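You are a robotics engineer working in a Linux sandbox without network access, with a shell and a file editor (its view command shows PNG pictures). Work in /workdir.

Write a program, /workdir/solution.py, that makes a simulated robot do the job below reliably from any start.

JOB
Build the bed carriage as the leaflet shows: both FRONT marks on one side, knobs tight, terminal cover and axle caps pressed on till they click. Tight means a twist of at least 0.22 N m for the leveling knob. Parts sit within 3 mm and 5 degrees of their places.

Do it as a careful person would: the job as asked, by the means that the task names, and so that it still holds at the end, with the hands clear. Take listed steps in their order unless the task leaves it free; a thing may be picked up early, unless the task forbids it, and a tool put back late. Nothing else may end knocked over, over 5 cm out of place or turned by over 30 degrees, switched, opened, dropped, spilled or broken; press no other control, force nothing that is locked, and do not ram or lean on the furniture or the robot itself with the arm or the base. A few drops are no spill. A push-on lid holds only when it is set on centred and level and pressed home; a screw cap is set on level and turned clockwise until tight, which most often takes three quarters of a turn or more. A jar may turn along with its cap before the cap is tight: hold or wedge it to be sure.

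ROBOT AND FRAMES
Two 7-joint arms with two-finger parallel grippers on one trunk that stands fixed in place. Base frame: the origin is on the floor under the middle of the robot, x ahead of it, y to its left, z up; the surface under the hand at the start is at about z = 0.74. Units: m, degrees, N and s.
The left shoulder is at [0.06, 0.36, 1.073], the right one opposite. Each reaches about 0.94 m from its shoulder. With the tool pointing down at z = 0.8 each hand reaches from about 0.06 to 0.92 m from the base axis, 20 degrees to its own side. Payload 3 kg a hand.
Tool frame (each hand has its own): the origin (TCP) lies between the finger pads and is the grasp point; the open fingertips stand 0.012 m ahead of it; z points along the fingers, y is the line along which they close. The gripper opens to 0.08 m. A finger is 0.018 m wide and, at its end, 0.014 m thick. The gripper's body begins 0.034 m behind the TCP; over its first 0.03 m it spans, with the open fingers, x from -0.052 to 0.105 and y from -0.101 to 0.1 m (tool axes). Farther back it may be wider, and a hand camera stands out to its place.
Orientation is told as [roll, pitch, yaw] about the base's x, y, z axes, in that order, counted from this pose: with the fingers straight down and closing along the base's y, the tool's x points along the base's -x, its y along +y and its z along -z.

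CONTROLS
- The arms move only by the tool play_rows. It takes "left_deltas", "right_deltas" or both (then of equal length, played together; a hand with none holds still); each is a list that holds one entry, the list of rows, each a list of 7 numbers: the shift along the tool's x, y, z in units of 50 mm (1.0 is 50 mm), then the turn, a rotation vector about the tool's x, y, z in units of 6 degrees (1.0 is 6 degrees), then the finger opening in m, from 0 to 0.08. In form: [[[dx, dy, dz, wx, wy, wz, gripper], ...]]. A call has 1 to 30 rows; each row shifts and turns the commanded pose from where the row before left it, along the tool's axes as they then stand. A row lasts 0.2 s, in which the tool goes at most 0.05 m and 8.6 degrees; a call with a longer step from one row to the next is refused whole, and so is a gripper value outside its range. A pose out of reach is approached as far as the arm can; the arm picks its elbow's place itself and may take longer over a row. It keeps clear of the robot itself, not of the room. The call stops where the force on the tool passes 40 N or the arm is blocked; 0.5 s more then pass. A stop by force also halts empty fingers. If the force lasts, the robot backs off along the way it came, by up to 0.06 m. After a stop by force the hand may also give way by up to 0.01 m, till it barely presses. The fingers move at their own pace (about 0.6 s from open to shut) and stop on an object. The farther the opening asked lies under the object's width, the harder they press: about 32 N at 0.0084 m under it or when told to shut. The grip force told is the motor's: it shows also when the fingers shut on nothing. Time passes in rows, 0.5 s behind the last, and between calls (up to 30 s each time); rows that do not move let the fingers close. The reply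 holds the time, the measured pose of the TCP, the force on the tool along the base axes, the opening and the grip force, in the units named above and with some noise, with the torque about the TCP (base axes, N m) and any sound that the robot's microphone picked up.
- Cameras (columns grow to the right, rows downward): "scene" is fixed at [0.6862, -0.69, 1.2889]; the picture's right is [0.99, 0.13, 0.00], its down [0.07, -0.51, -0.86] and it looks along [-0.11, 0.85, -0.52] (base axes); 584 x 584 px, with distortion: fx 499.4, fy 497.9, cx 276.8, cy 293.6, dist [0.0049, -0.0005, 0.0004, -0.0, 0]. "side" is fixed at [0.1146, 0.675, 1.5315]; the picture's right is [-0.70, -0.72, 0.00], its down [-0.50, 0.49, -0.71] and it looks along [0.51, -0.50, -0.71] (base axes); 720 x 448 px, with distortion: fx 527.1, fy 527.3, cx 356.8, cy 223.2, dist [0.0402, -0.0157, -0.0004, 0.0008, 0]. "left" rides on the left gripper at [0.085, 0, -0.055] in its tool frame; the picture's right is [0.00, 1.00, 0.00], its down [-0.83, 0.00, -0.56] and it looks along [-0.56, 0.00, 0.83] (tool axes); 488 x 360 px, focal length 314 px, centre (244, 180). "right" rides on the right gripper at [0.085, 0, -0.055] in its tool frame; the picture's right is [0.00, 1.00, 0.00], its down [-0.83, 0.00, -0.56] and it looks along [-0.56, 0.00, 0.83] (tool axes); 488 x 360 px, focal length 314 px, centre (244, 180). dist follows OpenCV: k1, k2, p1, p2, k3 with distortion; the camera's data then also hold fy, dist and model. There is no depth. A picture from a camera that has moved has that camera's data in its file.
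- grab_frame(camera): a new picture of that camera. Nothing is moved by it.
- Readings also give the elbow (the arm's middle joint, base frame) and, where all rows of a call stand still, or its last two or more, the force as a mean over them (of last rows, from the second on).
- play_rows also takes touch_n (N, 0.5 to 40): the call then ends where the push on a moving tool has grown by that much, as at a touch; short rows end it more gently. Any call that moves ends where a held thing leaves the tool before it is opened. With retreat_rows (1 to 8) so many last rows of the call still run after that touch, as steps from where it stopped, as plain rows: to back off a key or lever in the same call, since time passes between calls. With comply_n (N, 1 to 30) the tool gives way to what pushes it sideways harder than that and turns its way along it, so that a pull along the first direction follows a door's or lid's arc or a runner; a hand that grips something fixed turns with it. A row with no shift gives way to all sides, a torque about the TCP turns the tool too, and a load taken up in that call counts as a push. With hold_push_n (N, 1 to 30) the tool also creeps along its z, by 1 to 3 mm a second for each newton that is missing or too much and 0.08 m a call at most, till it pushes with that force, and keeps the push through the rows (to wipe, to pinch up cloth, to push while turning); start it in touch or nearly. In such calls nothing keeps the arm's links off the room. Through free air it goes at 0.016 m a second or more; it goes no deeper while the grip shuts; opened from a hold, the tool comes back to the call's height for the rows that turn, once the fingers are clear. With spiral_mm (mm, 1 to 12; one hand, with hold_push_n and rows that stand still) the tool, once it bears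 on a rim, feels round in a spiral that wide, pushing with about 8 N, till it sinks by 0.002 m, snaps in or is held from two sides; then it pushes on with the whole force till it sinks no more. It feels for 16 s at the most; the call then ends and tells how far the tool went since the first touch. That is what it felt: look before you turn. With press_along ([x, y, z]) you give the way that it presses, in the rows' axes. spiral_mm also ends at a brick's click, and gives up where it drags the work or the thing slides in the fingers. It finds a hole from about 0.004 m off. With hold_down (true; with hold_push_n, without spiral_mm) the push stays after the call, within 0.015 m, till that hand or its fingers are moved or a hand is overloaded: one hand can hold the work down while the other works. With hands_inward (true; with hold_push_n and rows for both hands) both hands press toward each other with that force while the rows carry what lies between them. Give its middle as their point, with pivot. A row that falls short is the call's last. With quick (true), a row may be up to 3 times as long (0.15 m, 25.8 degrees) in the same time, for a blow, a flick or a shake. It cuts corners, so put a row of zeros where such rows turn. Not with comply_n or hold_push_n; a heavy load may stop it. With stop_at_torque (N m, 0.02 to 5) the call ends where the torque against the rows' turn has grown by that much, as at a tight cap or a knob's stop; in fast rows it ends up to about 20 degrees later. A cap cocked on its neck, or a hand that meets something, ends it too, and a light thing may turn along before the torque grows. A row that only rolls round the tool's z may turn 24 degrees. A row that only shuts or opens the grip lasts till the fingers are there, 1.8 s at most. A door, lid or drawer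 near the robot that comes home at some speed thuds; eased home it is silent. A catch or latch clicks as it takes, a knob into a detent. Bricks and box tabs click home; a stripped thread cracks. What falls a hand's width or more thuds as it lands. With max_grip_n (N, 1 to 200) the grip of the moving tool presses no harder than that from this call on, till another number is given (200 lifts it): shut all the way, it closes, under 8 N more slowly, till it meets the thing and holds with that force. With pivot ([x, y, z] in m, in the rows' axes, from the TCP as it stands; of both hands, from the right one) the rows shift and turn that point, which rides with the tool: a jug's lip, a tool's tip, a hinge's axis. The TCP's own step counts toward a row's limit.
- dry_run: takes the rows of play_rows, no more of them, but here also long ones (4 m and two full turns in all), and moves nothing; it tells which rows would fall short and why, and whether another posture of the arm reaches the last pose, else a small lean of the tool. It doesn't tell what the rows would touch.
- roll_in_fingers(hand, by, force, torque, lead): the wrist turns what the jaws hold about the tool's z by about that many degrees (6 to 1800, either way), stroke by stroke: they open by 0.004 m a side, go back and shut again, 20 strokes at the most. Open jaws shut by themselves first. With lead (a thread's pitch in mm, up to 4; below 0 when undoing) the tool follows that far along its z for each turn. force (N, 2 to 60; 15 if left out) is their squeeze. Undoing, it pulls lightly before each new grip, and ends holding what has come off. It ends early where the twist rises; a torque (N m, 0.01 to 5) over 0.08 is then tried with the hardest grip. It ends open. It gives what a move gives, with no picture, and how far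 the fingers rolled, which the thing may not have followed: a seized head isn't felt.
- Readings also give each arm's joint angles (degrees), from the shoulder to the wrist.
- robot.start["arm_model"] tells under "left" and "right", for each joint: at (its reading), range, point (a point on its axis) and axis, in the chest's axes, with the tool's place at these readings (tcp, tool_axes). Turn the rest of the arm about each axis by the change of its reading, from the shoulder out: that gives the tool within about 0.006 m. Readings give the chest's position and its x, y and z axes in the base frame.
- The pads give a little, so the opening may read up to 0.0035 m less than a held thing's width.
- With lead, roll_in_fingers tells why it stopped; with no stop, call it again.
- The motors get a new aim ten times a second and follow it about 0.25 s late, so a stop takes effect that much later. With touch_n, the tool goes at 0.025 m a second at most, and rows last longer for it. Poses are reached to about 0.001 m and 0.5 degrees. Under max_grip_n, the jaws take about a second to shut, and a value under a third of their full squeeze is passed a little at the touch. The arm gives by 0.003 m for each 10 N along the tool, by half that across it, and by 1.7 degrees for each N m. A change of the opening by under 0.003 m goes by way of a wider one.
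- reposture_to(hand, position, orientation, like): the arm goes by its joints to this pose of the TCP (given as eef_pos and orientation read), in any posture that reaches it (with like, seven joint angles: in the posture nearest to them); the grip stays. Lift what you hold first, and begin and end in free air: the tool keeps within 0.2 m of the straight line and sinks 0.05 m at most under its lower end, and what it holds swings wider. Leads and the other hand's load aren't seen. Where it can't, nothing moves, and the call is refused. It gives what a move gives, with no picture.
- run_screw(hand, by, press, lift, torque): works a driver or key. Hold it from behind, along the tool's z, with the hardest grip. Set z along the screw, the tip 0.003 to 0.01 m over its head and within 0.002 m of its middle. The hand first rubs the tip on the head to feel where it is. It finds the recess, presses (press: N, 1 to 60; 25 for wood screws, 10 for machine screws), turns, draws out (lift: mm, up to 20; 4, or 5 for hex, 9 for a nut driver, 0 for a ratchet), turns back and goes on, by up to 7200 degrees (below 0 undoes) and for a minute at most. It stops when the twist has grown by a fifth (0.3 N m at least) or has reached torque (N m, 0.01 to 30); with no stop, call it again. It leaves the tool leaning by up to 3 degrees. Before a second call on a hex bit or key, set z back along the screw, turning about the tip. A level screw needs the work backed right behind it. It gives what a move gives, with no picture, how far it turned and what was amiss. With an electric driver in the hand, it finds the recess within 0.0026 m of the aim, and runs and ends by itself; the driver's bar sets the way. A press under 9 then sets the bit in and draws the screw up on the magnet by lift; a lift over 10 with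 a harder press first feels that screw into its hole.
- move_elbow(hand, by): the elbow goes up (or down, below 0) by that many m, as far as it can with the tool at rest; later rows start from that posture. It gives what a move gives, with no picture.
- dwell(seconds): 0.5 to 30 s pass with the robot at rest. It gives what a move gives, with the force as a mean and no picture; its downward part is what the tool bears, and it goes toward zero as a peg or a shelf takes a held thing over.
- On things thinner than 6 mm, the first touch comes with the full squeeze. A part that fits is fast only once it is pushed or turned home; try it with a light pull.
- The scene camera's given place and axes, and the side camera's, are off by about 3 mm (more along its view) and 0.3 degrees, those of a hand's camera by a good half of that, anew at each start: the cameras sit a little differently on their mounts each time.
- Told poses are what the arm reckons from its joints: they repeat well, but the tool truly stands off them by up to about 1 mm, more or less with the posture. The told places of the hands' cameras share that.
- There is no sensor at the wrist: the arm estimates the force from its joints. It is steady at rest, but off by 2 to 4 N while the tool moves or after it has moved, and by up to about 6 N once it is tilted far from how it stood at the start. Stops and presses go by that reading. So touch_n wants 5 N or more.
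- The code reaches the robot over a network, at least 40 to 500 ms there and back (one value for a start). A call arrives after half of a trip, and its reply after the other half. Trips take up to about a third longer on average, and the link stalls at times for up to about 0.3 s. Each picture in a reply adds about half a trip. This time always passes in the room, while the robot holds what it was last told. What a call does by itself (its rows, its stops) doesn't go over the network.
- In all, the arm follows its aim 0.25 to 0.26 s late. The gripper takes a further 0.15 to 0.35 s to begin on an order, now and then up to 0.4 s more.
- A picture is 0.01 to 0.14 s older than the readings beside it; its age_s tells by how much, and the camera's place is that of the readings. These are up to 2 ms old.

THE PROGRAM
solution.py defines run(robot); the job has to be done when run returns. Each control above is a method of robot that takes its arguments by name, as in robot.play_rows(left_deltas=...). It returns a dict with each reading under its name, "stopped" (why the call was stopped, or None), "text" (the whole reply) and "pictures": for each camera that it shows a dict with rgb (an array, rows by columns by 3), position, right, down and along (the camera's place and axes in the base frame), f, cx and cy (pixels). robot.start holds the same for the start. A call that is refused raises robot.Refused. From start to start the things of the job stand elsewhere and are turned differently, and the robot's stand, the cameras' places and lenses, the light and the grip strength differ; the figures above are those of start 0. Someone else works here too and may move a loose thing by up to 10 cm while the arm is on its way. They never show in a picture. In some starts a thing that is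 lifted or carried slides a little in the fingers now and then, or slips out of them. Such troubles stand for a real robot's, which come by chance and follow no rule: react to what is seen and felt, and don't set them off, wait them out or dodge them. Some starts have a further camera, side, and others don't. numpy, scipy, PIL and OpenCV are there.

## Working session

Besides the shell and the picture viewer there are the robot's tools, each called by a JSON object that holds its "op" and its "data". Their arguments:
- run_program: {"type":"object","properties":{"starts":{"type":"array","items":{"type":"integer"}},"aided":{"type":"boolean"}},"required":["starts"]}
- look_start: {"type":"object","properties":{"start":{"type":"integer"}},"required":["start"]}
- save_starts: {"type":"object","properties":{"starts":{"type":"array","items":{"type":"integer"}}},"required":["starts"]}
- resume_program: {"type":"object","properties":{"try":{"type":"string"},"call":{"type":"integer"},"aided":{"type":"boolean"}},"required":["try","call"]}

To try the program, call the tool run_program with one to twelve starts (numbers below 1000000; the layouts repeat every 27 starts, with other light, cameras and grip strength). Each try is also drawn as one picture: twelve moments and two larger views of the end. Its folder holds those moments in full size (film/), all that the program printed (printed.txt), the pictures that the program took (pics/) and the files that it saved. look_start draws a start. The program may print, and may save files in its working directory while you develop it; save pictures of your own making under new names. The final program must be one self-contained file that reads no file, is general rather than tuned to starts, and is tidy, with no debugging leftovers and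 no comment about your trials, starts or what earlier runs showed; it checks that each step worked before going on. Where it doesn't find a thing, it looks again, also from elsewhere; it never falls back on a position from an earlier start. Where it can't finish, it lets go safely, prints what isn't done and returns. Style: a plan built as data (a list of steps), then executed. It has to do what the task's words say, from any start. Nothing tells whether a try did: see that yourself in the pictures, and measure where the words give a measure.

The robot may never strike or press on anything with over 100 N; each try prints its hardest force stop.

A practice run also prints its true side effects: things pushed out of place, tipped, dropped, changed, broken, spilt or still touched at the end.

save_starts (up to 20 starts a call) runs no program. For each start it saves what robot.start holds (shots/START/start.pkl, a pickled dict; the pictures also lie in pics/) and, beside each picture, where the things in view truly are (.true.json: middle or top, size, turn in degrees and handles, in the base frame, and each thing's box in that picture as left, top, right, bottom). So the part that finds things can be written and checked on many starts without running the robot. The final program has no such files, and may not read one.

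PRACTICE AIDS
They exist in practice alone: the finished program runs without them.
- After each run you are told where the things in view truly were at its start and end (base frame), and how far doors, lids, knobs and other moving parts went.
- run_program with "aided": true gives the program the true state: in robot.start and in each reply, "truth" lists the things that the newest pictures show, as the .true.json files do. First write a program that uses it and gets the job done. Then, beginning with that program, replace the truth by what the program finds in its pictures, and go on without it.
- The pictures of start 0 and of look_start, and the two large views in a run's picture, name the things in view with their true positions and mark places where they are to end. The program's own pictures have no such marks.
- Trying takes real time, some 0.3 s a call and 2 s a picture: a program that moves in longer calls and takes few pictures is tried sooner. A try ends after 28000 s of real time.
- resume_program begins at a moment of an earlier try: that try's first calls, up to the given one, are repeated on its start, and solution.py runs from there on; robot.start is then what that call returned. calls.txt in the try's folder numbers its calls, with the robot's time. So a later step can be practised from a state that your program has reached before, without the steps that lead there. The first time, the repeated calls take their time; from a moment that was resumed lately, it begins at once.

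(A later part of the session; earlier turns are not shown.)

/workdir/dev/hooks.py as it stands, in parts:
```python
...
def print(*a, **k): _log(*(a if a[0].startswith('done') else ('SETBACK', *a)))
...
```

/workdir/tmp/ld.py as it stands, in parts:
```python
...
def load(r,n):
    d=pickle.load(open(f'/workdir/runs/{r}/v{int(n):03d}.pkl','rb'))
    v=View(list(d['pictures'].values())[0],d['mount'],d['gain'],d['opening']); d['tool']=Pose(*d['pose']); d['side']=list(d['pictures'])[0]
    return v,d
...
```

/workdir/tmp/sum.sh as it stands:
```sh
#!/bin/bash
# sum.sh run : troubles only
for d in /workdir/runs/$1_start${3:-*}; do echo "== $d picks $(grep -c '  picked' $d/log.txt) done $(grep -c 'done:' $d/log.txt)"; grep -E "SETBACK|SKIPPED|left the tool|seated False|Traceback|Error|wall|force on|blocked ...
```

View /workdir/tmp/o.png

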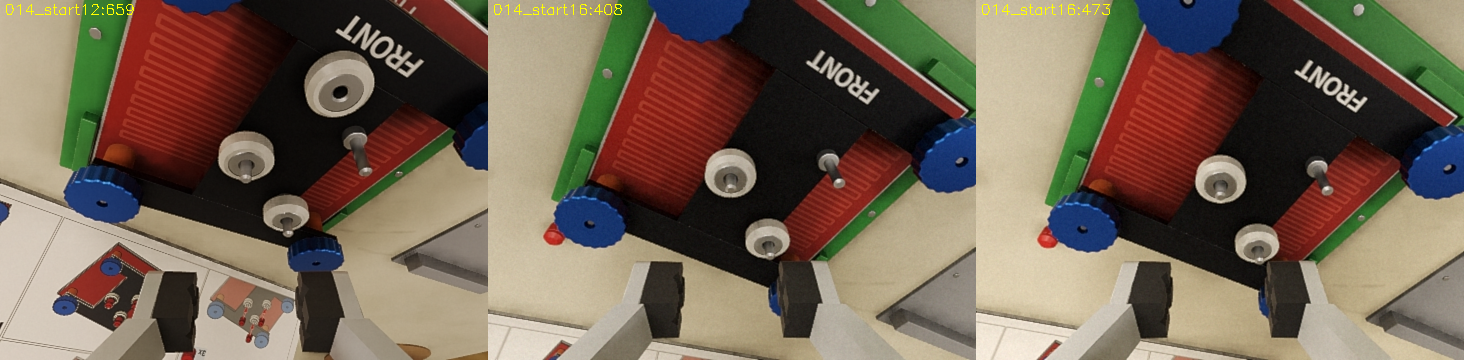

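```bash
cd /workdir && for s in 3 11 12 16 21 26; do echo "== $s"; grep -E "stop_at_torque|done: tighten|done: mount the leveling" runs/014_start$s/log.txt | sed -E "s/\{'stop_at_torque': //; s/the torque grew by the amount asked; SYNC//; s/leveling knob at//; s/ +/ /g" | cut -c1-150; done | head -120; ls runs/014_start3 | grep -v pkl; ls runs | tail -30
```

```text
== 3
[240 c124] done: mount the (62, 68)
[433 c219] r 11 0.25} [823.1 -22.8 792.5] [-0.4, 25.1, -138.3] F [-0.4, 2.1, -2.1] T [-0.12, 0.0, -0.33] o 0.0348 ['row 2: ']
[439 c223] r 19 0.34} [823.4 -23.5 793.7] [-0.1, 25.1, -151.8] F [-1.7, 1.9, 0.1] T [-0.06, 0.06, -0.18] o 0.0351 ['row 6: ']
[441 c225] done: tighten the (62, 68)
[466 c238] done: mount the (62, -68)
[540 c263] r 25 0.25} [ 823.4 -159.3 790.6] [0.1, -0.4, 26.4] F [1.8, 2.2, 1.1] T [0.08, 0.05, -0.19] o 0.0348 ['row 10: ']
[553 c267] r 18 0.34} [ 822.8 -159.3 790.7] [0.0, 0.1, -168.0] F [-1.4, 1.1, 0.1] T [-0.14, -0.11, -0.1] o 0.0348 ['row 9: ']
[556 c269] done: tighten the (62, -68)
[576 c281] done: mount the (-62, -68)
[600 c288] r 25 0.25} [ 697.4 -159.5 791.2] [0.3, 0.3, -141.7] F [-0.8, 0.3, 0.3] T [0.01, 0.03, 0.24] o 0.0452 ['row 25: ']
[658 c310] r 25 0.25} [ 697.5 -160.2 790.6] [0.1, -0.2, 57.5] F [-3.4, -2.0, 1.4] T [-0.15, -0.09, 0.13] o 0.0351 ['row 8: ']
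[685 c320] r 25 0.25} [ 697.4 -159.4 790.5] [0.0, 0.0, -174.4] F [0.0, -0.1, -2.4] T [-0.25, -0.12, -0.07] o 0.0348 ['row 3: ']
[695 c324] r 18 0.34} [ 697.4 -159.1 790.3] [-0.1, 0.0, 173.6] F [-0.5, -0.1, -0.4] T [-0.19, 0.08, 0.05] o 0.0452 ['row 16: ']
[697 c326] done: tighten the (-62, -68)
[718 c338] done: mount the (-62, 68)
[790 c363] r 25 0.25} [698.2 -23.4 790.6] [0.1, 0.1, 19.6] F [0.1, -0.1, 0.0] T [0.22, -0.06, -0.34] o 0.0351 ['row 10: ']
[801 c367] r 18 0.34} [697.5 -23.4 790.2] [0.0, 0.0, -143.6] F [-2.2, -0.3, -0.4] T [-0.18, 0.11, -0.12] o 0.0348 ['row 5: ']
[804 c369] done: tighten the (-62, 68)
== 11
[239 c114] done: mount the (62, 68)
[312 c139] l 25 0.25} [771.1 176.8 790.2] [0.1, 0.2, -120.3] F [-1.3, 0.6, 1.3] T [-0.29, -0.11, -0.15] o 0.0352 ['row 10: ']
[323 c143] l 18 0.34} [771.3 176.5 790.1] [-0.1, 0.2, 73.5] F [-0.3, 0.4, 3.1] T [-0.1, 0.41, -0.07] o 0.0348 ['row 3: ']
[326 c145] done: tighten the (62, 68)
[349 c158] done: mount the (62, -68)
[423 c183] l 25 0.25} [771.3 40.5 790.2] [0.0, 0.2, -130.0] F [0.6, 1.1, 0.4] T [-0.25, -0.12, -0.16] o 0.0352 ['row 10: ']
[434 c187] l 18 0.34} [771.1 40.5 790.4] [0.0, 0.0, 63.0] F [2.2, -0.6, 1.1] T [-0.2, -0.23, -0.4] o 0.0348 ['row 3: ']
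[436 c189] done: tighten the (62, -68)
[463 c202] done: mount the (-62, -68)
[535 c227] l 25 0.25} [647.1 41.2 790.6] [-0.2, 0.0, -163.7] F [1.1, 1.0, 0.4] T [-0.48, -0.04, -0.19] o 0.0348 ['row 11: ']
[549 c232] l 18 0.34} [646.9 41.1 790.4] [0.0, -0.2, 48.2] F [-0.1, 1.1, 2.6] T [-0.25, -0.11, -0.21] o 0.0348 ['row 6: ']
[552 c234] done: tighten the (-62, -68)
[585 c250] done: mount the (-62, 68)
[665 c276] r 25 0.25} [648. 176.6 790.8] [0.0, 0.1, 40.5] F [-0.6, -1.8, 0.6] T [0.22, 0.23, -0.32] o 0.0352 ['row 10: ']
[677 c280] r 18 0.34} [648. 176.4 790.7] [0.0, 0.1, -129.9] F [2.5, 0.2, -0.6] T [0.01, 0.33, -0.2] o 0.0348 ['row 6: ']
[680 c282] done: tighten the (-62, 68)
== 12
[230 c103] done: mount the (62, 68)
[362 c158] l 11 0.25} [870.5 77.6 793.3] [-0.4, 35.1, 140.5] F [-0.8, -0.2, -0.5] T [0.03, -0.14, 0.15] o 0.0452 ['row 7: ']
[424 c183] l 11 0.25} [869.7 77.8 792.5] [-0.2, 35.0, 140.6] F [-1.7, -1.0, -1.0] T [0.11, -0.29, 0.18] o 0.0452 ['row 6: ']
[469 c202] l 11 0.25} [870.3 78.2 792.9] [0.0, 35.1, 140.6] F [-1.1, -1.3, -0.3] T [0.08, -0.16, 0.19] o 0.0445 ['row 6: ']
[476 c206] l 19 0.34} [870. 77.2 794.3] [0.0, 35.1, -154.8] F [-2.1, -1.7, 0.8] T [0.15, -0.19, 0.0] o 0.0347 ['row 3: ']
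[479 c208] done: tighten the (62, 68)
[510 c223] done: mount the (62, -68)
[778 c345] r 9 0.25} [871.4 -58.8 793.3] [-0.1, 30.3, -156.8] F [-0.1, -1.3, 1.4] T [-0.17, -0.16, -0.04] o 0.0351 ['row 2: ']
[1019 c458] r 9 0.25} [870.8 -59. 793.7] [0.0, 30.1, -139.8] F [1.5, 1.1, 1.5] T [-0.02, 0.13, 0.02] o 0.0351 ['row 2: ']
[1028 c462] r 19 0.34} [870.6 -58.8 793.5] [0.0, 30.3, -173.8] F [1.9, 1.8, 0.4] T [-0.07, -0.14, -0.22] o 0.0351 ['row 13: ']
[1031 c464] done: tighten the (62, -68)
[1054 c476] done: mount the (-62, -68)
[1088 c486] r 25 0.25} [747.9 -57.4 789.4] [0.3, 0.1, 77.8] F [-0.5, -0.3, -0.4] T [-0.2, -0.26, 0.11] o 0.0351 ['row 7: ']
[1142 c502] r 25 0.25} [746. -58.9 790.3] [0.3, 0.3, -135.6] F [0.2, -0.1, 0.5] T [0.08, 0.06, 0.27] o 0.0449 ['row 25: ']
[1158 c509] r 25 0.25} [746.3 -58.8 790.6] [0.2, 0.0, -40.4] F [0.0, 0.8, 1.5] T [-0.28, -0.09, 0.07] o 0.0491 ['row 13: ']
[1172 c514] r 18 0.34} [746.8 -59. 790.3] [0.1, 0.1, -139.0] F [0.8, 1.7, 1.1] T [-0.17, -0.09, 0.01] o 0.0351 ['row 3: ']
[1174 c516] done: tighten the (-62, -68)
[1200 c528] done: mount the (-62, 68)
[1230 c538] r 19 0.25} [747. 75.2 793.1] [-0.4, -9.5, 82.8] F [0.8, 1.6, 1.4] T [-0.27, 0.13, 0.16] o 0.0449 ['row 19: ']
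[1254 c548] r 19 0.25} [746.6 76. 791.8] [0.2, -10.2, 44.3] F [0.5, -0.5, 3.0] T [-0.15, 0.07, 0.11] o 0.0355 ['row 5: ']
[1372 c588] r 19 0.25} [746.5 76.5 791.6] [0.0, -10.0, 13.1] F [-0.4, 3.9, 0.1] T [-0.18, -0.15, -0.14] o 0.0347 ['row 7: ']
[1390 c595] r 19 0.25} [747.8 76.3 791.7] [-0.1, -10.0, 96.6] F [4.1, 1.7, 2.1] T [-0.1, -0.22, 0.05] o 0.0351 ['row 2: ']
[1399 c599] r 19 0.34} [747.4 76.2 792.2] [-0.1, -10.1, 75.5] F [3.6, 2.1, 1.6] T [0.04, -0.25, -0.14] o 0.0351 ['row 9: ']
[1402 c601] done: tighten the (-62, 68)
== 16
[210 c103] done: mount the (62, 68)
[347 c155] l 19 0.25} [821.7 77.8 791.4] [0.0, -10.1, -69.0] F [-2.0, 0.5, 2.0] T [0.45, 0.07, -0.29] o 0.0348 ['row 9: ']
[357 c159] l 19 0.34} [822.7 78.8 791.4] [-0.1, -9.9, 31.9] F [-3.7, 0.1, 4.1] T [0.22, 0.1, -0.25] o 0.0348 ['row 6: ']
[360 c161] done: tighten the (62, 68)
[392 c177] done: mount the (62, -68)
[564 c253] r 13 0.25} [824.6 -58. 791.9] [0.0, -10.3, 16.7] F [1.5, 0.8, 0.5] T [0.07, 0.2, -0.39] o 0.0348 ['row 4: ']
[581 c260] r 13 0.25} [824.1 -57.2 791.6] [0.1, -9.9, 48.9] F [-3.0, 0.7, 2.0] T [-0.24, -0.12, -0.13] o 0.0348 ['row 3: ']
[587 c264] r 19 0.34} [823.1 -56.6 792.5] [0.0, -9.8, 64.6] F [1.4, 0.4, -1.5] T [-0.15, 0.1, -0.15] o 0.0352 ['row 3: ']
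[590 c266] done: tighten the (62, -68)
[610 c278] done: mount the (-62, -68)
[688 c303] r 25 0.25} [698.7 -59.4 790.3] [0.1, 0.0, 23.8] F [-2.5, 0.5, 0.6] T [-0.5, 0.08, -0.13] o 0.0352 ['row 10: ']
[701 c307] r 18 0.34} [698.6 -59.2 790.4] [-0.1, -0.2, -148.8] F [-0.1, -0.2, -0.1] T [0.03, 0.37, -0.18] o 0.0352 ['row 6: ']
[703 c309] done: tighten the (-62, -68)
[728 c321] done: mount the (-62, 68)
[805 c346] r 25 0.25} [699.2 77.1 789.9] [0.1, 0.0, 27.9] F [-2.6, 1.0, -0.7] T [-0.12, 0.15, -0.08] o 0.0348 ['row 11: ']
[818 c350] r 18 0.34} [699. 76.8 789.6] [0.0, 0.1, -137.3] F [-2.5, 2.4, 0.7] T [-0.34, -0.2, -0.2] o 0.0348 ['row 6: ']
[820 c352] done: tighten the (-62, 68)
== 21
[224 c127] done: mount the (62, 68)
[306 c155] l 25 0.25} [773.2 78.3 790.1] [0.2, -0.2, 2.0] F [-0.5, -0.9, -0.1] T [-0.05, -0.2, -0.06] o 0.0354 ['row 4: ']
[562 c275] r 11 0.25} [773.8 78.1 792.6] [0.0, 20.2, -176.0] F [3.4, 1.3, 0.4] T [0.12, 0.24, 0.03] o 0.035 ['row 4: ']
[571 c279] r 19 0.34} [773.7 78.4 792.7] [0.1, 20.1, -155.1] F [-0.1, 1.4, 0.9] T [0.01, -0.01, -0.05] o 0.035 ['row 10: ']
[574 c281] done: tighten the (62, 68)
[599 c294] done: mount the (62, -68)
[673 c319] r 25 0.25} [773.7 -58.3 790.8] [0.1, -0.2, 17.5] F [0.7, 1.7, 1.0] T [-0.29, 0.02, 0.03] o 0.035 ['row 10: ']
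[695 c326] r 25 0.25} [772.6 -58.3 789.6] [0.0, -0.1, -169.3] F [1.8, 0.2, 0.9] T [0.13, 0.18, -0.03] o 0.0354 ['row 2: ']
[704 c330] r 18 0.34} [773. -58.5 790.4] [-0.2, -0.3, -167.4] F [1.7, 2.5, -0.1] T [0.06, 0.21, 0.01] o 0.035 ['row 12: ']
[706 c332] done: tighten the (62, -68)
[728 c344] done: mount the (-62, -68)
[803 c369] r 25 0.25} [649.2 -58.2 790.8] [0.3, 0.2, 21.2] F [2.2, 4.0, -1.7] T [-0.18, 0.07, -0.23] o 0.035 ['row 10: ']
[815 c373] r 18 0.34} [648.2 -58.6 790.5] [0.0, 0.0, -142.8] F [-1.8, -1.3, -0.8] T [0.02, -0.18, 0.07] o 0.0352 ['row 5: ']
[818 c375] done: tighten the (-62, -68)
[841 c387] done: mount the (-62, 68)
[916 c412] r 25 0.25} [648.5 77.5 790.7] [0.1, 0.1, 31.9] F [-0.2, 3.0, -0.1] T [-0.14, 0.11, -0.03] o 0.035 ['row 10: ']
[936 c419] r 25 0.25} [647.9 77.4 790.5] [0.1, 0.1, -138.4] F [0.5, 2.8, 0.2] T [-0.26, -0.01, 0.1] o 0.0352 ['row 2: ']
[944 c423] r 18 0.34} [648.1 76.9 790.5] [-0.2, 0.1, -146.8] F [-1.7, 1.7, 0.8] T [-0.19, 0.03, 0.02] o 0.035 ['row 9: ']
[946 c425] done: tighten the (-62, 68)
== 26
[342 c153] done: mount the (62, 68)
[647 c278] r 11 0.25} [821.4 -22.1 792.8] [-0.1, 25.0, -138.6] F [2.1, -1.7, 3.6] T [0.06, 0.35, 0.18] o 0.035 ['row 2: ']
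[658 c282] r 19 0.34} [822.5 -22.8 793.5] [-0.2, 25.1, -176.0] F [0.5, 4.0, 3.6] T [-0.21, 0.33, -0.18] o 0.035 ['row 14: ']
[661 c284] done: tighten the (62, 68)
[689 c297] done: mount the (62, -68)
[782 c325] r 25 0.25} [ 821.3 -159.6 790.3] [0.0, -0.2, 51.7] F [0.2, 0.8, 3.1] T [-0.18, 0.01, -0.15] o 0.0348 ['row 8: ']
[803 c332] r 25 0.25} [ 821.9 -158.6 790.5] [0.0, 0.2, 176.9] F [0.5, 0.1, 2.6] T [-0.17, 0.11, -0.15] o 0.0355 ['row 3: ']
[813 c336] r 18 0.34} [ 821.7 -158.9 790.1] [-0.4, -0.2, -174.9] F [-0.9, 0.8, 4.3] T [0.0, -0.01, -0.2] o 0.0353 ['row 11: ']
[816 c338] done: tighten the (62, -68)
[847 c351] done: mount the (-62, -68)
[928 c376] r 25 0.25} [ 698.1 -159. 790. ] [0.1, -0.4, 11.7] F [1.8, 3.4, 3.2] T [0.02, -0.02, -0.07] o 0.035 ['row 10: ']
[944 c380] r 18 0.34} [ 698.1 -158.9 789.9] [-0.1, -0.1, -175.6] F [0.8, 1.2, 2.6] T [-0.03, 0.11, -0.07] o 0.0353 ['row 13: ']
[947 c382] done: tighten the (-62, -68)
[974 c394] done: mount the (-62, 68)
[1056 c419] r 25 0.25} [697. -23. 790.3] [0.2, 0.1, 10.8] F [0.3, 2.2, 2.4] T [0.09, 0.06, -0.08] o 0.035 ['row 11: ']
[1068 c423] r 18 0.34} [697.3 -23.1 790.6] [0.0, 0.1, -136.4] F [-0.9, 0.7, 3.6] T [0.0, 0.03, -0.19] o 0.035 ['row 3: ']
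[1071 c425] done: tighten the (-62, 68)
calls.txt
film
film.png
log.txt
pics
printed.txt
solution.py
010_start12
010_start16
010_start20
010_start3
010_start7
011_start0
011_start1
011_start2
012_start4
012_start5
012_start6
012_start7
012_start8
012_start9
013_start0
013_start1
013_start13
013_start2
013_start5
013_start7
014_start11
014_start12
014_start14
014_start16
014_start17
014_start19
014_start21
014_start22
014_start26
014_start3
```

```bash
cd /workdir && for s in 3 11 21 26; do tmp/sum.sh 014 150 $s | grep -v JOINTS | head -24; done
```

```text
== /workdir/runs/014_start3 picks 17 done 23
[90 c51] SET DOWN spacer [585.6 92.8 748.5] tilt 0
[944 c448] wall 1487
== /workdir/runs/014_start11 picks 19 done 23
[182 c87] SET DOWN cap [564.2 84.2 745.8] tilt 0
[733 c308] seated False [46.7 2.3] err [ 0.6 -0.5 0. ] tilt 0 foot 0.781
[733 c308] SETBACK mount the wheel at (0, -20): the wheel is not seen in its place
[768 c328] I wheel [707.9 89.3 786.1] tilt 0 err [-1.1 -0.7 0.1] tilt 0 foot 0.781
[823 c355] seated False [33. 8.2] err [4.5 0.4 0. ] tilt 0 foot 0.781
[823 c355] SETBACK mount the wheel at (-27, 20): the wheel is not seen in its place
[864 c376] I wheel nothing err [ 17.9 5.9 -41. ] tilt 0 foot 0.781
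[882 c383] I wheel [681.9 128.7 786.3] tilt 0 err [-0.1 -0.3 0.3] tilt 0 foot 0.781
[1049 c448] wall 1508
== /workdir/runs/014_start21 picks 17 done 23
[58 c36] SET DOWN plate [723.7 284.3 760.6] tilt 0
[348 c168] SETBACK tighten the knob at (62, 68): the knob did not get tight
[1100 c504] wall 1569
== /workdir/runs/014_start26 picks 20 done 23
[100 c48] SET DOWN spacer [616.2 33.9 748.6] tilt 0
[219 c100] SET DOWN plate [773.4 162.4 760.5] tilt 0
[277 c124] SET DOWN cap [616.7 -86.9 746.1] tilt 0
[1157 c463] seated False [51.9 2.6] err [-0.9 -1.6 0. ] tilt 0 foot 0.781
[1157 c463] SETBACK mount the wheel at (-27, 20): the wheel is not seen in its place
[1196 c485] I wheel [733.5 -70.3 786.1] tilt 0 err [-0.5 -1.3 0.1] tilt 0 foot 0.781
[1312 c539] wall 1765
```

```bash
cd /workdir && for s in 17 19; do tmp/sum.sh 014 170 $s | grep -v JOINTS | head -30; done
```

```text
== /workdir/runs/014_start17 picks 11 done 5
[33 c21] SETBACK mount the cover at (69, 0): LET FALL cover at [657.8 205.3 835. ]
[69 c43] I cover [686. 167.8 763.7] tilt 0 err [ 0. -1.2 3.6] tilt 0 foot 0.753
[102 c62] SETBACK mount the spacer at (62, 68): LET FALL spacer at [508.2 246.2 835. ]
[137 c84] I spacer [548.2 228.4 747.9] tilt 90 err [ 0.2 -1.6 -0.1] tilt 90 foot 0.739
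[178 c103] SETBACK mount the spacer at (62, -68): LET FALL spacer at [614.6 102. 835. ]
[214 c125] I spacer [657.7 76.7 762.9] tilt 0 err [ 0.7 -1.3 0.9] tilt 0 foot 0.753
[228 c131] SETBACK mount the spacer at (62, -68): LET FALL spacer at [658. 76.7 835. ]
[267 c153] I spacer [704.1 50.1 762.1] tilt 0 err [-0.9 -1.9 0.1] tilt 0 foot 0.753
[303 c171] SETBACK mount the spacer at (-62, -68): LET FALL spacer at [609.7 427.6 835. ]
[339 c194] I spacer [609.6 372.3 766.8] tilt 0 err [ 0.6 -0.7 -0.2] tilt 0 foot 0.758
[352 c200] SETBACK mount the spacer at (-62, -68): LET FALL spacer at [608.6 331. 835. ]
[386 c222] I spacer [603.3 282.8 747.9] tilt 90 err [ 0.3 -0.2 -0.1] tilt 90 foot 0.737
[409 c229] SETBACK mount the spacer at (-62, -68): LET FALL spacer at [539.9 273.6 835. ]
[442 c251] I spacer [544.3 251.9 749. ] tilt 0 err [ 0.3 -1.1 0. ] tilt 180 foot 0.74
[469 c266] l 3 {} [602.2 281. 836.2] [0.1, -20.0, 65.1] F [-1.2, 1.7, -1.8] o 0.0244 ['left hand out of reach, approached as far as the arm can: row 2 (row 2: joint 1, 7 
[470 c267] l 2 {} [602.9 281.7 828.1] [0.4, -19.2, 64.9] F [-2.0, 1.9, 0.5] o 0.0244 ['left hand out of reach, approached as far as the arm can: row 1 (row 1: joint 1, 7 
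[471 c268] l 8 {'touch_n': 8} [603.9 282.8 814.5] [1.1, -18.4, 64.2] F [-2.6, 3.1, -2.2] o 0.0244 ['left hand out of reach, approached as far as the arm can: row 4 (row 4
[475 c269] SETBACK mount the spacer at (-62, 68): the fingers did not shut on the spacer
[512 c291] I spacer [603.1 282.8 747.9] tilt 90 err [ 0.1 -0.2 -0.1] tilt 90 foot 0.737
[518 c294] l 3 {} [602.5 280.6 835. ] [0.1, -19.7, 65.0] F [-2.0, 0.9, -0.5] o 0.0294 ['left hand out of reach, approached as far as the arm can: row 2 (row 2: joint 1, 7
[519 c295] l 2 {} [602.8 281.4 827.7] [0.5, -19.3, 64.9] F [-0.8, 0.8, 0.4] o 0.0265 ['left hand out of reach, approached as far as the arm can: row 1 (row 1: joint 1, 7 
[521 c296] l 8 {'touch_n': 8} [604. 282.9 814.8] [1.2, -18.5, 64.2] F [-1.7, 1.0, -1.4] o 0.0254 ['left hand out of reach, approached as far as the arm can: row 4 (row 4:
[524 c297] SETBACK mount the spacer at (-62, 68): the fingers did not shut on the spacer
[560 c319] I spacer [603.2 282.9 747.9] tilt 90 err [ 0.2 -0.1 -0.1] tilt 90 foot 0.737
[565 c322] l 3 {} [602. 281.1 835.9] [0.2, -19.5, 65.6] F [-1.1, 1.0, -2.7] o 0.0441 ['left hand out of reach, approached as far as the arm can: row 2 (row 2: joint 1, 7 
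[566 c323] l 2 {} [603.5 282. 828. ] [0.5, -19.2, 65.1] F [-1.5, 1.5, -2.7] o 0.0292 ['left hand out of reach, approached as far as the arm can: row 1 (row 1: joint 1, 7 
[568 c324] l 8 {'touch_n': 8} [604. 282.7 814.9] [1.1, -18.5, 64.6] F [-2.7, 1.3, -1.6] o 0.0262 ['left hand out of reach, approached as far as the arm can: row 4 (row 4:
[571 c325] SETBACK mount the spacer at (-62, 68): the fingers did not shut on the spacer
[606 c347] I spacer [603.2 282.6 747.9] tilt 90 err [ 0.2 -0.4 -0.1] tilt 90 foot 0.737
== /workdir/runs/014_start19 picks 8 done 5
[54 c34] I spacer [630.8 412. 749. ] tilt 0 err [-0.2 -0. 0. ] tilt 0 foot 0.74
[135 c81] I spacer [630.7 412.7 749. ] tilt 0 err [-0.3 0.7 0. ] tilt 0 foot 0.74
[159 c90] SET DOWN plate [619.7 216.6 759.6] tilt 0
[174 c96] l 14 {} [554.2 -79.9 835. ] [-0.4, 0.0, -42.3] F [2.8, 2.5, -2.4] o 0.0156 ['left hand out of reach, approached as far as the arm can: row 13 (row 13: joint 1 a
[175 c97] l 2 {} [554.4 -79.6 835.3] [-0.3, 0.0, -42.3] F [2.7, 1.9, -1.3] o 0.0156 ['left hand out of reach, approached as far as the arm can: row 1 (row 1: joint 1 at i
[194 c101] l 3 {'hold_push_n': 10} [554.2 -78.3 784.7] [-0.3, 0.0, -42.3] F [-0.6, 2.9, 0.8] o 0.0154 ['left hand out of reach, approached as far as the arm can: row 2, 3
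[207 c102] l 3 {'hold_push_n': 10} [553.9 -78. 778.5] [-0.3, 0.0, -42.3] F [1.5, 1.3, 0.1] o 0.0154 ['left hand out of reach, approached as far as the arm can: row 2, 3 (
[220 c103] l 3 {'hold_push_n': 10} [554.2 -77.6 774. ] [-0.3, 0.0, -42.3] F [0.4, 2.7, 1.2] o 0.0154 ['left hand out of reach, approached as far as the arm can: row 2, 3 
[222 c106] seated False [0. 0.] err [ -7.6 -28.1 0. ] tilt 0 foot 0.753
[222 c106] SETBACK mount the spacer at (-62, -68): the spacer is not seen in its place
[250 c124] l 24 {} [554.4 -73.9 834.8] [0.1, 4.7, -145.1] F [1.8, 1.4, -0.9] o 0.0796 ['left hand out of reach, approached as far as the arm can: row 9 (row 9: joint 1, 2
[252 c125] l 15 {} [554.5 -73.8 833.9] [0.1, 4.8, -141.8] F [-0.6, 1.1, -0.4] o 0.0796 ['left hand out of reach, approached as far as the arm can: row 1 (row 1: joint 1, 
[258 c128] l 14 {} [563.5 -70.3 819. ] [-0.4, -9.9, 29.2] F [1.6, -0.3, 0.0] o 0.0796 ['left hand out of reach, approached as far as the arm can: row 13 (row 13: joint 1,
[258 c129] I spacer [554.6 -77.1 762.2] tilt 0 err [-0.4 0.9 0.2] tilt 0 foot 0.753
[272 c136] l 6 {} [554.6 -79.8 835.6] [0.0, -0.1, -58.2] F [2.0, 2.5, 0.9] o 0.0156 ['left hand out of reach, approached as far as the arm can: row 3 (row 3: joint 1, 2 a
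[272 c137] l 2 {} [555. -79.5 834.1] [0.0, 0.0, -57.6] F [-0.2, 1.9, -1.7] o 0.0156 ['left hand out of reach, approached as far as the arm can: row 1 (row 1: joint 1, 2 a
[289 c141] l 3 {'hold_push_n': 10} [554.9 -78.3 782.7] [0.0, 0.0, -57.2] F [1.9, 3.3, -0.9] o 0.0154 ['left hand out of reach, approached as far as the arm can: row 3 (ro
[302 c142] l 3 {'hold_push_n': 10} [554.8 -77.7 777.1] [0.0, 0.0, -57.6] F [3.5, 3.5, 1.7] o 0.0154 ['left hand out of reach, approached as far as the arm can: row 2, 3 (
[319 c143] l 3 {'hold_push_n': 10} [554.3 -77.2 775.2] [0.1, -0.5, -58.9] F [7.3, 4.0, 6.8] o 0.0154 ['left hand out of reach, approached as far as the arm can: row 2, 3 
[322 c145] l 5 {} [552.2 -78.4 777. ] [0.1, -0.4, -58.5] F [2.7, 2.4, -1.7] o 0.0154 ['left hand out of reach, approached as far as the arm can: row 1 (row 1: joint 1, 2 
[322 c146] l 3 {} [552.1 -78.7 780.3] [0.1, -0.4, -57.4] F [0.6, 1.2, -0.9] o 0.0154 ['left hand out of reach, approached as far as the arm can: row 1 (row 1: joint 1, 2 
[327 c151] seated False [0. 0.2] err [ -4.3 -26.2 0. ] tilt 0 foot 0.753
[327 c151] SETBACK mount the spacer at (-62, -68): the spacer is not seen in its place
[366 c174] I spacer [551.9 -78.7 762.1] tilt 0 err [-0.1 1.3 0.1] tilt 0 foot 0.753
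[403 c193] SETBACK mount the spacer at (-62, 68): LET FALL spacer at [594.1 242.3 835. ]
[437 c214] I spacer [583.8 71. 747.9] tilt 90 err [-0.2 1. -0.1] tilt 90 foot 0.738
[490 c253] SETBACK mount the spacer at (-62, 68): no spacer was found that can be taken
[562 c308] SETBACK mount the spacer at (-62, 68): no spacer was found that can be taken
[639 c364] SETBACK mount the spacer at (-62, 68): no spacer was found that can be taken
```

```bash
cd /workdir && python3 -c "
import pickle,numpy as np
np.set_printoptions(precision=4,suppress=True)
d=pickle.load(open('shots/0/start.pkl','rb'))
for s in ('left','right'):
    m=d['arm_model'][s]
    print(s, m.keys() if isinstance(m,dict) else type(m))
    for k,v in m.items():
        if isinstance(v,list) and isinstance(v[0],dict):
            for j in v: print(j)
        else: print(k,v)
"; for s in 17 19; do echo == $s; grep -E "JOINTS|picked|out of reach" runs/014_start$s/log.txt | sed -E 's/leveling |terminal |silicone |guide |axle |carriage //g; s/held.*//; s/ +/ /g' | cut -c1-330 | awk '/out of reach/{c++; if(c>2) next} {print}' | head -22; done
```

```text
left dict_keys(['at', 'range', 'point', 'axis', 'slides', 'tcp', 'tool_axes'])
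at [14.82, -7.12, 4.65, 132.17, 0.73, 54.98, 18.94]
range [[-164.0, 164.0], [-99.0, 99.0], [-164.0, 164.0], [6.0, 174.0], [-164.0, 164.0], [-33.0, 179.0], [-209.0, 119.0]]
point [[0.06, 0.36, 0.0], [0.06, 0.36, 0.0], [0.0222, 0.37, 0.3136], [0.0993, 0.3427, 0.3238], [0.4409, 0.2238, 0.1706], [0.4409, 0.2238, 0.1706], [0.524, 0.1951, 0.0635]]
axis [[0.0, 0.0, -1.0], [0.2559, 0.9667, 0.0], [0.1197, -0.0317, -0.9923], [0.3327, 0.943, 0.01], [-0.7736, 0.2669, 0.5747], [0.3259, 0.9454, -0.0003], [0.0012, 0.0, 1.0]]
slides [False, False, False, False, False, False, False]
tcp [0.5238, 0.1951, -0.0365]
tool_axes [[-1.0, 0.0014, 0.0012], [0.0014, 1.0, 0.0], [-0.0012, 0.0, -1.0]]
right dict_keys(['at', 'range', 'point', 'axis', 'slides', 'tcp', 'tool_axes'])
at [9.08, -4.51, 5.13, 133.73, 0.46, 50.84, 13.67]
range [[-164.0, 164.0], [-99.0, 99.0], [-164.0, 164.0], [6.0, 174.0], [-164.0, 164.0], [-33.0, 179.0], [-209.0, 119.0]]
point [[0.06, -0.36, 0.0], [0.06, -0.36, 0.0], [0.0355, -0.3639, 0.315], [0.1152, -0.3437, 0.3215], [0.4544, -0.2592, 0.1425], [0.4544, -0.2592, 0.1425], [0.5397, -0.2382, 0.0353]]
axis [[0.0, 0.0, 1.0], [-0.1579, 0.9875, 0.0], [-0.0776, -0.0124, 0.9969], [-0.2452, 0.9694, -0.007], [0.7519, 0.1856, -0.6326], [-0.2403, 0.9707, -0.0008], [-0.0012, -0.0011, -1.0]]
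slides [False, False, False, False, False, False, False]
tcp [0.5396, -0.2383, -0.0647]
tool_axes [[-1.0, -0.0041, 0.0012], [-0.0041, 1.0, -0.0011], [-0.0012, -0.0011, -1.0]]
== 17
[30 c20] picked cover left lean -0>-0 yaw -24>0 cost 3.0 
[79 c48] picked cover left lean -0>-0 yaw -6>0 cost 2.9 
[100 c61] picked spacer left lean -0>-0 yaw -15>-15 cost 1.6 
[137 c83] JOINTS left [87.9, 51.3, -64.8, 132.1, 62.6, 39.9, 38.1] [549.2 231.9 816.2] [0.0, -10.2, 60.0] [0.1442, 0.094, 1.2431]
[148 c89] picked spacer left lean -0>-0 yaw 0>-15 cost 1.9 
[169 c98] JOINTS left [83.7, 30.0, -55.6, 136.0, 46.0, 35.1, -23.4] [508.9 162.3 834.5] [-0.1, 0.1, -15.2] [0.1491, 0.1702, 1.323]
[175 c102] picked spacer left lean -0>-0 yaw -15>-30 cost 1.6 
[204 c120] JOINTS left [156.2, -58.5, -122.7, 102.7, -65.5, 53.3, -117.0] [644.4 77.2 814. ] [0.0, 4.8, 179.9] [0.356, 0.4149, 1.2]
[225 c130] picked spacer left lean -0>-0 yaw -30>-30 cost 1.8 
[231 c133] JOINTS left [163.1, -77.8, -106.1, 74.7, -73.8, 78.1, 24.5] [721.2 41. 854.5] [0.1, -0.1, -29.9] [0.383, 0.3749, 1.118]
[278 c158] picked spacer left lean -0>-0 yaw -30>-30 cost 2.0 
[300 c170] picked spacer left lean -0>-0 yaw 15>-30 cost 2.0 
[330 c189] JOINTS left [117.5, -55.0, -117.1, 116.2, -52.5, 56.9, -110.1] [613.5 369.7 817.7] [0.0, -10.1, -139.9] [0.255, 0.575, 1.224]
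[350 c199] picked spacer left lean -0>-0 yaw 0>-30 cost 2.1 
[356 c203] JOINTS left [112.1, -26.8, -90.6, 117.3, -23.6, 73.6, 32.4] [ 563.3 230.9 1044.6] [-0.3, 9.8, -0.3] [0.1901, 0.4618, 1.3549]
[382 c219] JOINTS left [143.1, -62.1, -124.1, 91.8, -43.2, 80.1, 31.7] [644.9 281.5 802.7] [-0.1, 25.0, -0.3] [0.3421, 0.4861, 1.1801]
[404 c228] picked spacer left lean 50>-30 yaw -184>-0 cost 11.2 
[409 c229] JOINTS left [119.8, -38.9, -115.1, 135.4, -57.2, 41.9, -20.6] [540. 280.2 835.4] [-0.3, -0.5, -68.6] [0.2372, 0.5189, 1.297]
[435 c246] JOINTS left [118.2, -57.9, -110.1, 129.2, -61.9, 55.0, -90.4] [540.5 249.4 816.9] [0.3, -9.9, -140.1] [0.262, 0.572, 1.2169]
[451 c256] picked spacer left lean -0>-0 yaw -15>-30 cost 1.6 
[460 c260] JOINTS left [159.0, -63.3, -122.4, 103.8, -66.9, 55.0, 37.5] [597.8 41.7 775.2] [-0.1, -0.1, -30.1] [0.367, 0.4028, 1.1748]
[469 c266] l 3 {} [602.2 281. 836.2] [0.1, -20.0, 65.1] F [-1.2, 1.7, -1.8] o 0.0244 ['left hand out of reach, approached as far as the arm can: row 2 (row 2: joint 1, 7 at its end (1 is at the shoulder); short by 0.02 m and 0.0 degrees)']
== 19
[28 c19] picked cover right lean -0>-0 yaw -6>-0 cost 2.7 
[65 c40] picked spacer left lean -0>-0 yaw -30>-30 cost 1.5 
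[85 c53] picked spacer left lean -0>-0 yaw -30>-30 cost 1.6 
[125 c76] JOINTS left [117.5, -54.6, -119.5, 112.1, -50.3, 57.9, -115.9] [628.9 409.7 817.6] [-0.1, -10.1, -140.1] [0.2541, 0.5761, 1.2231]
[146 c86] picked plate left lean 1>-0 yaw -17>-180 cost 3.1 
[152 c87] JOINTS left [129.7, -65.2, -111.4, 116.9, -75.2, 60.9, -121.7] [608.3 215.8 803.5] [0.0, 0.0, -179.6] [0.31, 0.5409, 1.1781]
[171 c95] picked spacer left lean -0>-0 yaw 0>-45 cost 2.5 
[174 c96] l 14 {} [554.2 -79.9 835. ] [-0.4, 0.0, -42.3] F [2.8, 2.5, -2.4] o 0.0156 ['left hand out of reach, approached as far as the arm can: row 13 (row 13: joint 1 at its end (1 is at the shoulder); short by 0.028 m and 3.0 degrees)']
[175 c97] l 2 {} [554.4 -79.6 835.3] [-0.3, 0.0, -42.3] F [2.7, 1.9, -1.3] o 0.0156 ['left hand out of reach, approached as far as the arm can: row 1 (row 1: joint 1 at its end (1 is at the shoulder); short by 0.015 m and 1.0 degrees)']
[181 c100] JOINTS left [163.7, -99.3, -92.2, 94.5, -99.2, 88.4, 36.3] [554.6 -79.1 789. ] [-0.3, 0.0, -42.3] [0.3819, 0.3683, 1.0189]
[207 c102] JOINTS left [163.6, -99.8, -93.1, 94.4, -99.7, 87.5, 36.3] [553.9 -78. 778.5] [-0.3, 0.0, -42.3] [0.3809, 0.3692, 1.0152]
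[248 c122] JOINTS left [160.3, -85.9, -99.6, 102.9, -92.7, 77.6, -116.3] [541.2 -68.6 813.9] [-0.1, 5.1, 160.0] [0.3848, 0.39, 1.082]
[270 c135] picked spacer left lean -0>-0 yaw -60>-45 cost 1.9 
[274 c138] JOINTS left [163.8, -96.8, -88.7, 95.4, -96.6, 91.9, 21.4] [555. -79.5 834.2] [0.0, 0.0, -57.7] [0.3849, 0.3679, 1.0382]
[302 c142] JOINTS left [163.8, -99.0, -93.9, 94.3, -99.3, 86.8, 21.0] [554.8 -77.7 777.1] [0.0, 0.0, -57.6] [0.3818, 0.368, 1.018]
[327 c150] JOINTS left [163.5, -86.9, -93.8, 96.5, -87.6, 85.6, 22.4] [551.8 -79.9 854.9] [0.1, -0.4, -57.4] [0.3859, 0.371, 1.085]
[374 c179] picked spacer left lean -0>-0 yaw -60>-45 cost 1.5 
[400 c192] picked spacer left lean -0>-0 yaw -0>-30 cost 1.9 
[407 c196] JOINTS left [83.2, 6.7, -54.9, 116.1, 10.8, 69.4, 23.3] [ 514.5 81.4 1043.9] [0.1, 10.0, -0.1] [0.1369, 0.285, 1.3809]
[449 c222] JOINTS left [79.8, 5.6, -51.3, 116.5, 9.7, 69.1, 24.1] [ 513.8 83.5 1044.2] [0.0, 9.9, 0.0] [0.1381, 0.2901, 1.3819]
```

```bash
cd /workdir && for s in 14 22; do tmp/sum.sh 014 150 $s | grep -v JOINTS | grep -v "wheel nothing" | head -44; done
```

```text
== /workdir/runs/014_start14 picks 32 done 20
[192 c109] SETBACK mount the knob at (62, -68): LET FALL knob at [582.3 -84.9 835. ]
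[225 c130] I knob [656.2 -8.9 744.8] tilt 180 err [1.2 0.1 0. ] tilt 180 foot 0.74
[237 c136] SETBACK mount the knob at (62, -68): LET FALL knob at [ 549.4 -165.3 835. ]
[269 c158] I knob [ 594.5 -124.4 749.2] tilt 0 err [0.5 0.6 0. ] tilt 0 foot 0.74
[282 c164] SETBACK mount the knob at (62, -68): LET FALL knob at [609.7 -90.9 835. ]
[311 c183] r 23 {} [651.3 -50.4 834.4] [-0.2, 17.1, 51.0] F [-0.4, -0.1, 0.6] o 0.0797 ['right hand out of reach, approached as far as the arm can: ro
[312 c184] r 5 {} [651.3 -51. 834.6] [-0.2, 17.1, 51.2] F [-0.2, 0.4, 1.3] o 0.0797 ['right hand out of reach, approached as far as the arm can: row 1
[317 c187] r 5 {} [625.1 -71.4 826.3] [2.8, -10.3, -48.5] F [-1.5, 0.6, -0.7] o 0.0797 ['right hand out of reach, approached as far as the arm can: ro
[317 c188] I knob [620.7 -61. 749.2] tilt 0 err [ 0.7 -0. 0. ] tilt 0 foot 0.74
[332 c195] r 6 {} [663.6 21.2 835.2] [0.1, 0.1, 29.5] F [-0.2, -0.6, -1.5] o 0.0355 ['right hand out of reach, approached as far as the arm can: row 5
[333 c196] r 2 {} [663.3 21.7 834.1] [0.1, 0.0, 29.5] F [0.0, -1.7, -1.5] o 0.0355 ['right hand out of reach, approached as far as the arm can: row 1 
[350 c200] r 3 {'hold_push_n': 10} [662.6 20.7 794.4] [0.1, 0.1, 29.5] F [0.7, 0.1, -1.5] o 0.0349 ['right hand out of reach, approached as far as the
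[352 c203] seated False [0. 0.] err [53. 22.4 33. ] tilt 4 foot 0.747
[352 c203] SETBACK mount the knob at (62, -68): the knob is not seen in its place
[356 c206] r 6 {} [589.3 49.9 950.2] [0.0, 4.9, 14.7] F [-0.1, 0.7, -1.8] o 0.08 ['right hand out of reach, approached as far as the arm can: row 4 (r
[357 c207] r 5 {} [575.8 54. 969. ] [0.1, 5.8, 11.6] F [-0.8, 0.7, -1.5] o 0.08 ['right hand out of reach, approached as far as the arm can: row 2 (ro
[384 c226] I knob [621.2 20.3 757.7] tilt 0 err [1.2 0.3 0.5] tilt 4 foot 0.747
[399 c232] l 9 {} [576.7 -5.1 835.4] [0.0, 0.4, -36.4] F [1.2, -0.6, 0.0] o 0.0211 ['row 7: the held thing left the tool; SYNC']
[399 c232] SETBACK mount the knob at (62, -68): the knob left the fingers
[433 c255] I knob [452. -70.6 749.2] tilt 0 err [-0. 0.4 0. ] tilt 0 foot 0.74
[468 c273] r 1 {} [620.5 18.8 766.6] [-0.1, -0.2, 45.2] F [0.0, -0.2, -0.4] o 0.0352 ['row 1: the held thing left the tool; SYNC']
[502 c290] SET DOWN knob [524. -94.3 758.8] tilt 100
[516 c296] I knob [520. -95.6 757.4] tilt 90 err [ 0.1 0.5 -0.6] tilt 90 foot 0.737
[534 c303] SETBACK mount the knob at (-62, 68): LET FALL knob at [523.5 -97.4 835. ]
[539 c307] r 1 {} [ 514. 77.2 1044.3] [0.5, 10.1, 0.3] F [-0.3, -0.4, -1.5] o 0.08 ['right hand out of reach, approached as far as the arm can: row 1 
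[566 c326] r 14 {} [ 485.9 -111.1 835.8] [-0.4, -7.3, -53.9] F [0.9, -0.8, -0.8] o 0.08 ['right hand out of reach, approached as far as the arm can: r
[567 c327] r 1 {} [ 486.2 -112.1 835.9] [-0.4, -7.3, -53.8] F [0.7, -1.2, -0.7] o 0.08 ['right hand out of reach, approached as far as the arm can: ro
[567 c328] I knob [ 480.6 -110.4 744.8] tilt 180 err [ 0.6 -0.4 0. ] tilt 180 foot 0.74
[581 c335] SETBACK mount the knob at (-62, 68): LET FALL knob at [ 488.9 -107.3 835. ]
[586 c339] r 1 {} [ 512.8 77.4 1044.7] [0.2, 9.7, 0.1] F [-0.6, -0.5, -1.1] o 0.0794 ['right hand out of reach, approached as far as the arm can: row 
[617 c359] I knob [ 434.1 -106.8 744.8] tilt 180 err [1.1 0.2 0. ] tilt 180 foot 0.74
[638 c368] SET DOWN knob [526.8 -95.6 757.6] tilt 100
[653 c373] r 14 {} [531.6 -97.2 835.7] [0.0, -7.2, -53.9] F [-0.9, -0.9, -1.5] o 0.08 ['right hand out of reach, approached as far as the arm can: row
[654 c374] r 1 {} [530.8 -98.4 835.2] [-0.5, -6.9, -54.3] F [-1.4, -0.5, -1.6] o 0.08 ['right hand out of reach, approached as far as the arm can: row
[654 c375] I knob [530.1 -96.6 757.4] tilt 90 err [ 1.3 -0.5 -0.6] tilt 90 foot 0.737
[677 c385] SET DOWN knob [524.8 -95.2 749.1] tilt 10
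[692 c390] r 14 {} [529.4 -97.6 835.9] [0.3, -6.9, -54.3] F [-1.8, 1.1, -0.7] o 0.08 ['right hand out of reach, approached as far as the arm can: row 
[692 c391] r 1 {} [529.4 -97.7 835.8] [0.2, -6.9, -54.3] F [-1.4, 0.8, -0.5] o 0.08 ['right hand out of reach, approached as far as the arm can: row 1
[692 c392] I knob [527.4 -95.4 749.2] tilt 0 err [ 0.4 -0.4 0. ] tilt 0 foot 0.74
[706 c399] r 10 {} [537.4 34.2 835.1] [0.0, 0.2, 37.0] F [1.4, 1.7, -1.2] o 0.0195 ['right hand out of reach, approached as far as the arm can: row 7 
[706 c399] SETBACK mount the knob at (-62, 68): the knob left the fingers
[712 c403] r 1 {} [ 513.7 76.9 1044.9] [0.5, 9.9, 0.0] F [-0.7, -0.5, -1.7] o 0.08 ['right hand out of reach, approached as far as the arm can: row 1 
[743 c423] r 14 {} [ 540.5 -148.3 828.3] [-0.5, -9.1, -58.8] F [0.2, 0.1, -0.9] o 0.08 ['right hand out of reach, approached as far as the arm can: ro
== /workdir/runs/014_start22 picks 18 done 16
[80 c45] SETBACK mount the spacer at (62, -68): LET FALL spacer at [588.5 -4.4 835. ]
[114 c67] I spacer [614.7 -35.7 761.7] tilt 0 err [ 0.7 0.3 -0.3] tilt 0 foot 0.753
[189 c101] SETBACK mount the spacer at (-62, 68): LET FALL spacer at [515.8 148.2 835. ]
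[224 c123] I spacer [524. 111.7 749. ] tilt 0 err [0. 0.7 0. ] tilt 0 foot 0.74
[264 c142] SETBACK mount the plate at (0, 0): LET FALL plate at [577.3 350.9 855. ]
[308 c170] l 6 {} [546.2 -82.8 846.4] [-0.3, 0.0, -21.5] F [-1.0, -0.1, -1.3] o 0.0454 ['left hand out of reach, approached as far as the arm can: row
[309 c171] l 4 {} [545. -83.5 845.1] [-0.3, 0.1, -21.9] F [-1.1, 0.3, -0.3] o 0.0454 ['left hand out of reach, approached as far as the arm can: row 1
[312 c174] l 4 {} [543.7 -83. 806.2] [-0.3, 0.1, -21.9] F [-0.1, -1.2, -0.9] o 0.0454 ['left hand out of reach, approached as far as the arm can: row 
[314 c175] SETBACK mount the knob at (62, 68): the hand met something on its way to the knob
[351 c197] I knob [ 472. -132.8 749.2] tilt 0 err [-0. 1.2 0. ] tilt 0 foot 0.74
[382 c215] SETBACK mount the knob at (62, -68): LET FALL knob at [ 471.8 -133.1 835. ]
[416 c236] r 13 {} [ 505.5 -149.7 835.4] [0.1, -9.3, -57.7] F [1.0, 0.1, 0.7] o 0.0796 ['right hand out of reach, approached as far as the arm can: ro
[417 c237] r 1 {} [ 505.4 -149.8 834.3] [0.1, -9.3, -57.5] F [1.0, -0.5, 0.8] o 0.0796 ['right hand out of reach, approached as far as the arm can: ro
[417 c238] I knob [ 502.1 -148. 749.2] tilt 0 err [ 0.1 1. -1. ] tilt 13 foot 0.736
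[432 c245] SETBACK mount the knob at (62, -68): LET FALL knob at [ 613.2 -264.7 835. ]
[468 c267] I knob [ 597.3 -199. 744.8] tilt 180 err [0.3 1. 0. ] tilt 180 foot 0.74
[499 c285] SETBACK mount the knob at (-62, -68): LET FALL knob at [ 502.5 -147.8 835. ]
[535 c306] r 14 {} [ 462.4 -169.8 833. ] [-0.1, -9.0, -58.7] F [0.6, -1.9, 0.3] o 0.0796 ['right hand out of reach, approached as far as the arm can: 
[536 c307] r 1 {} [ 462.4 -171.2 831.9] [-0.2, -9.0, -58.7] F [-0.3, -1.3, 1.0] o 0.0796 ['right hand out of reach, approached as far as the arm can: 
[536 c308] I knob [ 459.9 -166.9 744.8] tilt 180 err [-0.1 1.1 0. ] tilt 180 foot 0.74
[552 c315] SETBACK mount the knob at (-62, -68): LET FALL knob at [ 570.6 -218.4 835. ]
[592 c340] SET DOWN knob [ 524.5 -244.3 759.3] tilt 95
[607 c346] I knob [ 526.9 -247. 757.4] tilt 90 err [ 0.1 1. -0.6] tilt 90 foot 0.734
[630 c355] SET DOWN knob [ 525.3 -244.4 749.1] tilt 10
[646 c361] I knob [ 527.2 -244.7 749.2] tilt 0 err [0.2 1.3 0. ] tilt 0 foot 0.74
[720 c412] SETBACK mount the knob at (-62, 68): no knob was found that can be taken
[796 c466] SETBACK mount the knob at (-62, 68): no knob was found that can be taken
[864 c520] SETBACK mount the knob at (-62, 68): no knob was found that can be taken
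[936 c574] SETBACK mount the knob at (-62, 68): no knob was found that can be taken
[1007 c627] SETBACK mount the knob at (-62, 68): no knob was found that can be taken
[1074 c680] SETBACK mount the knob at (-62, 68): no knob was found that can be taken
[1074 c680] SETBACK stopped, because it could not mount the knob at (-62, 68); not done: mount the knob at (-62, 68); tighten the knob at (-62, 68); m
[1078 c682] wall 1155
```

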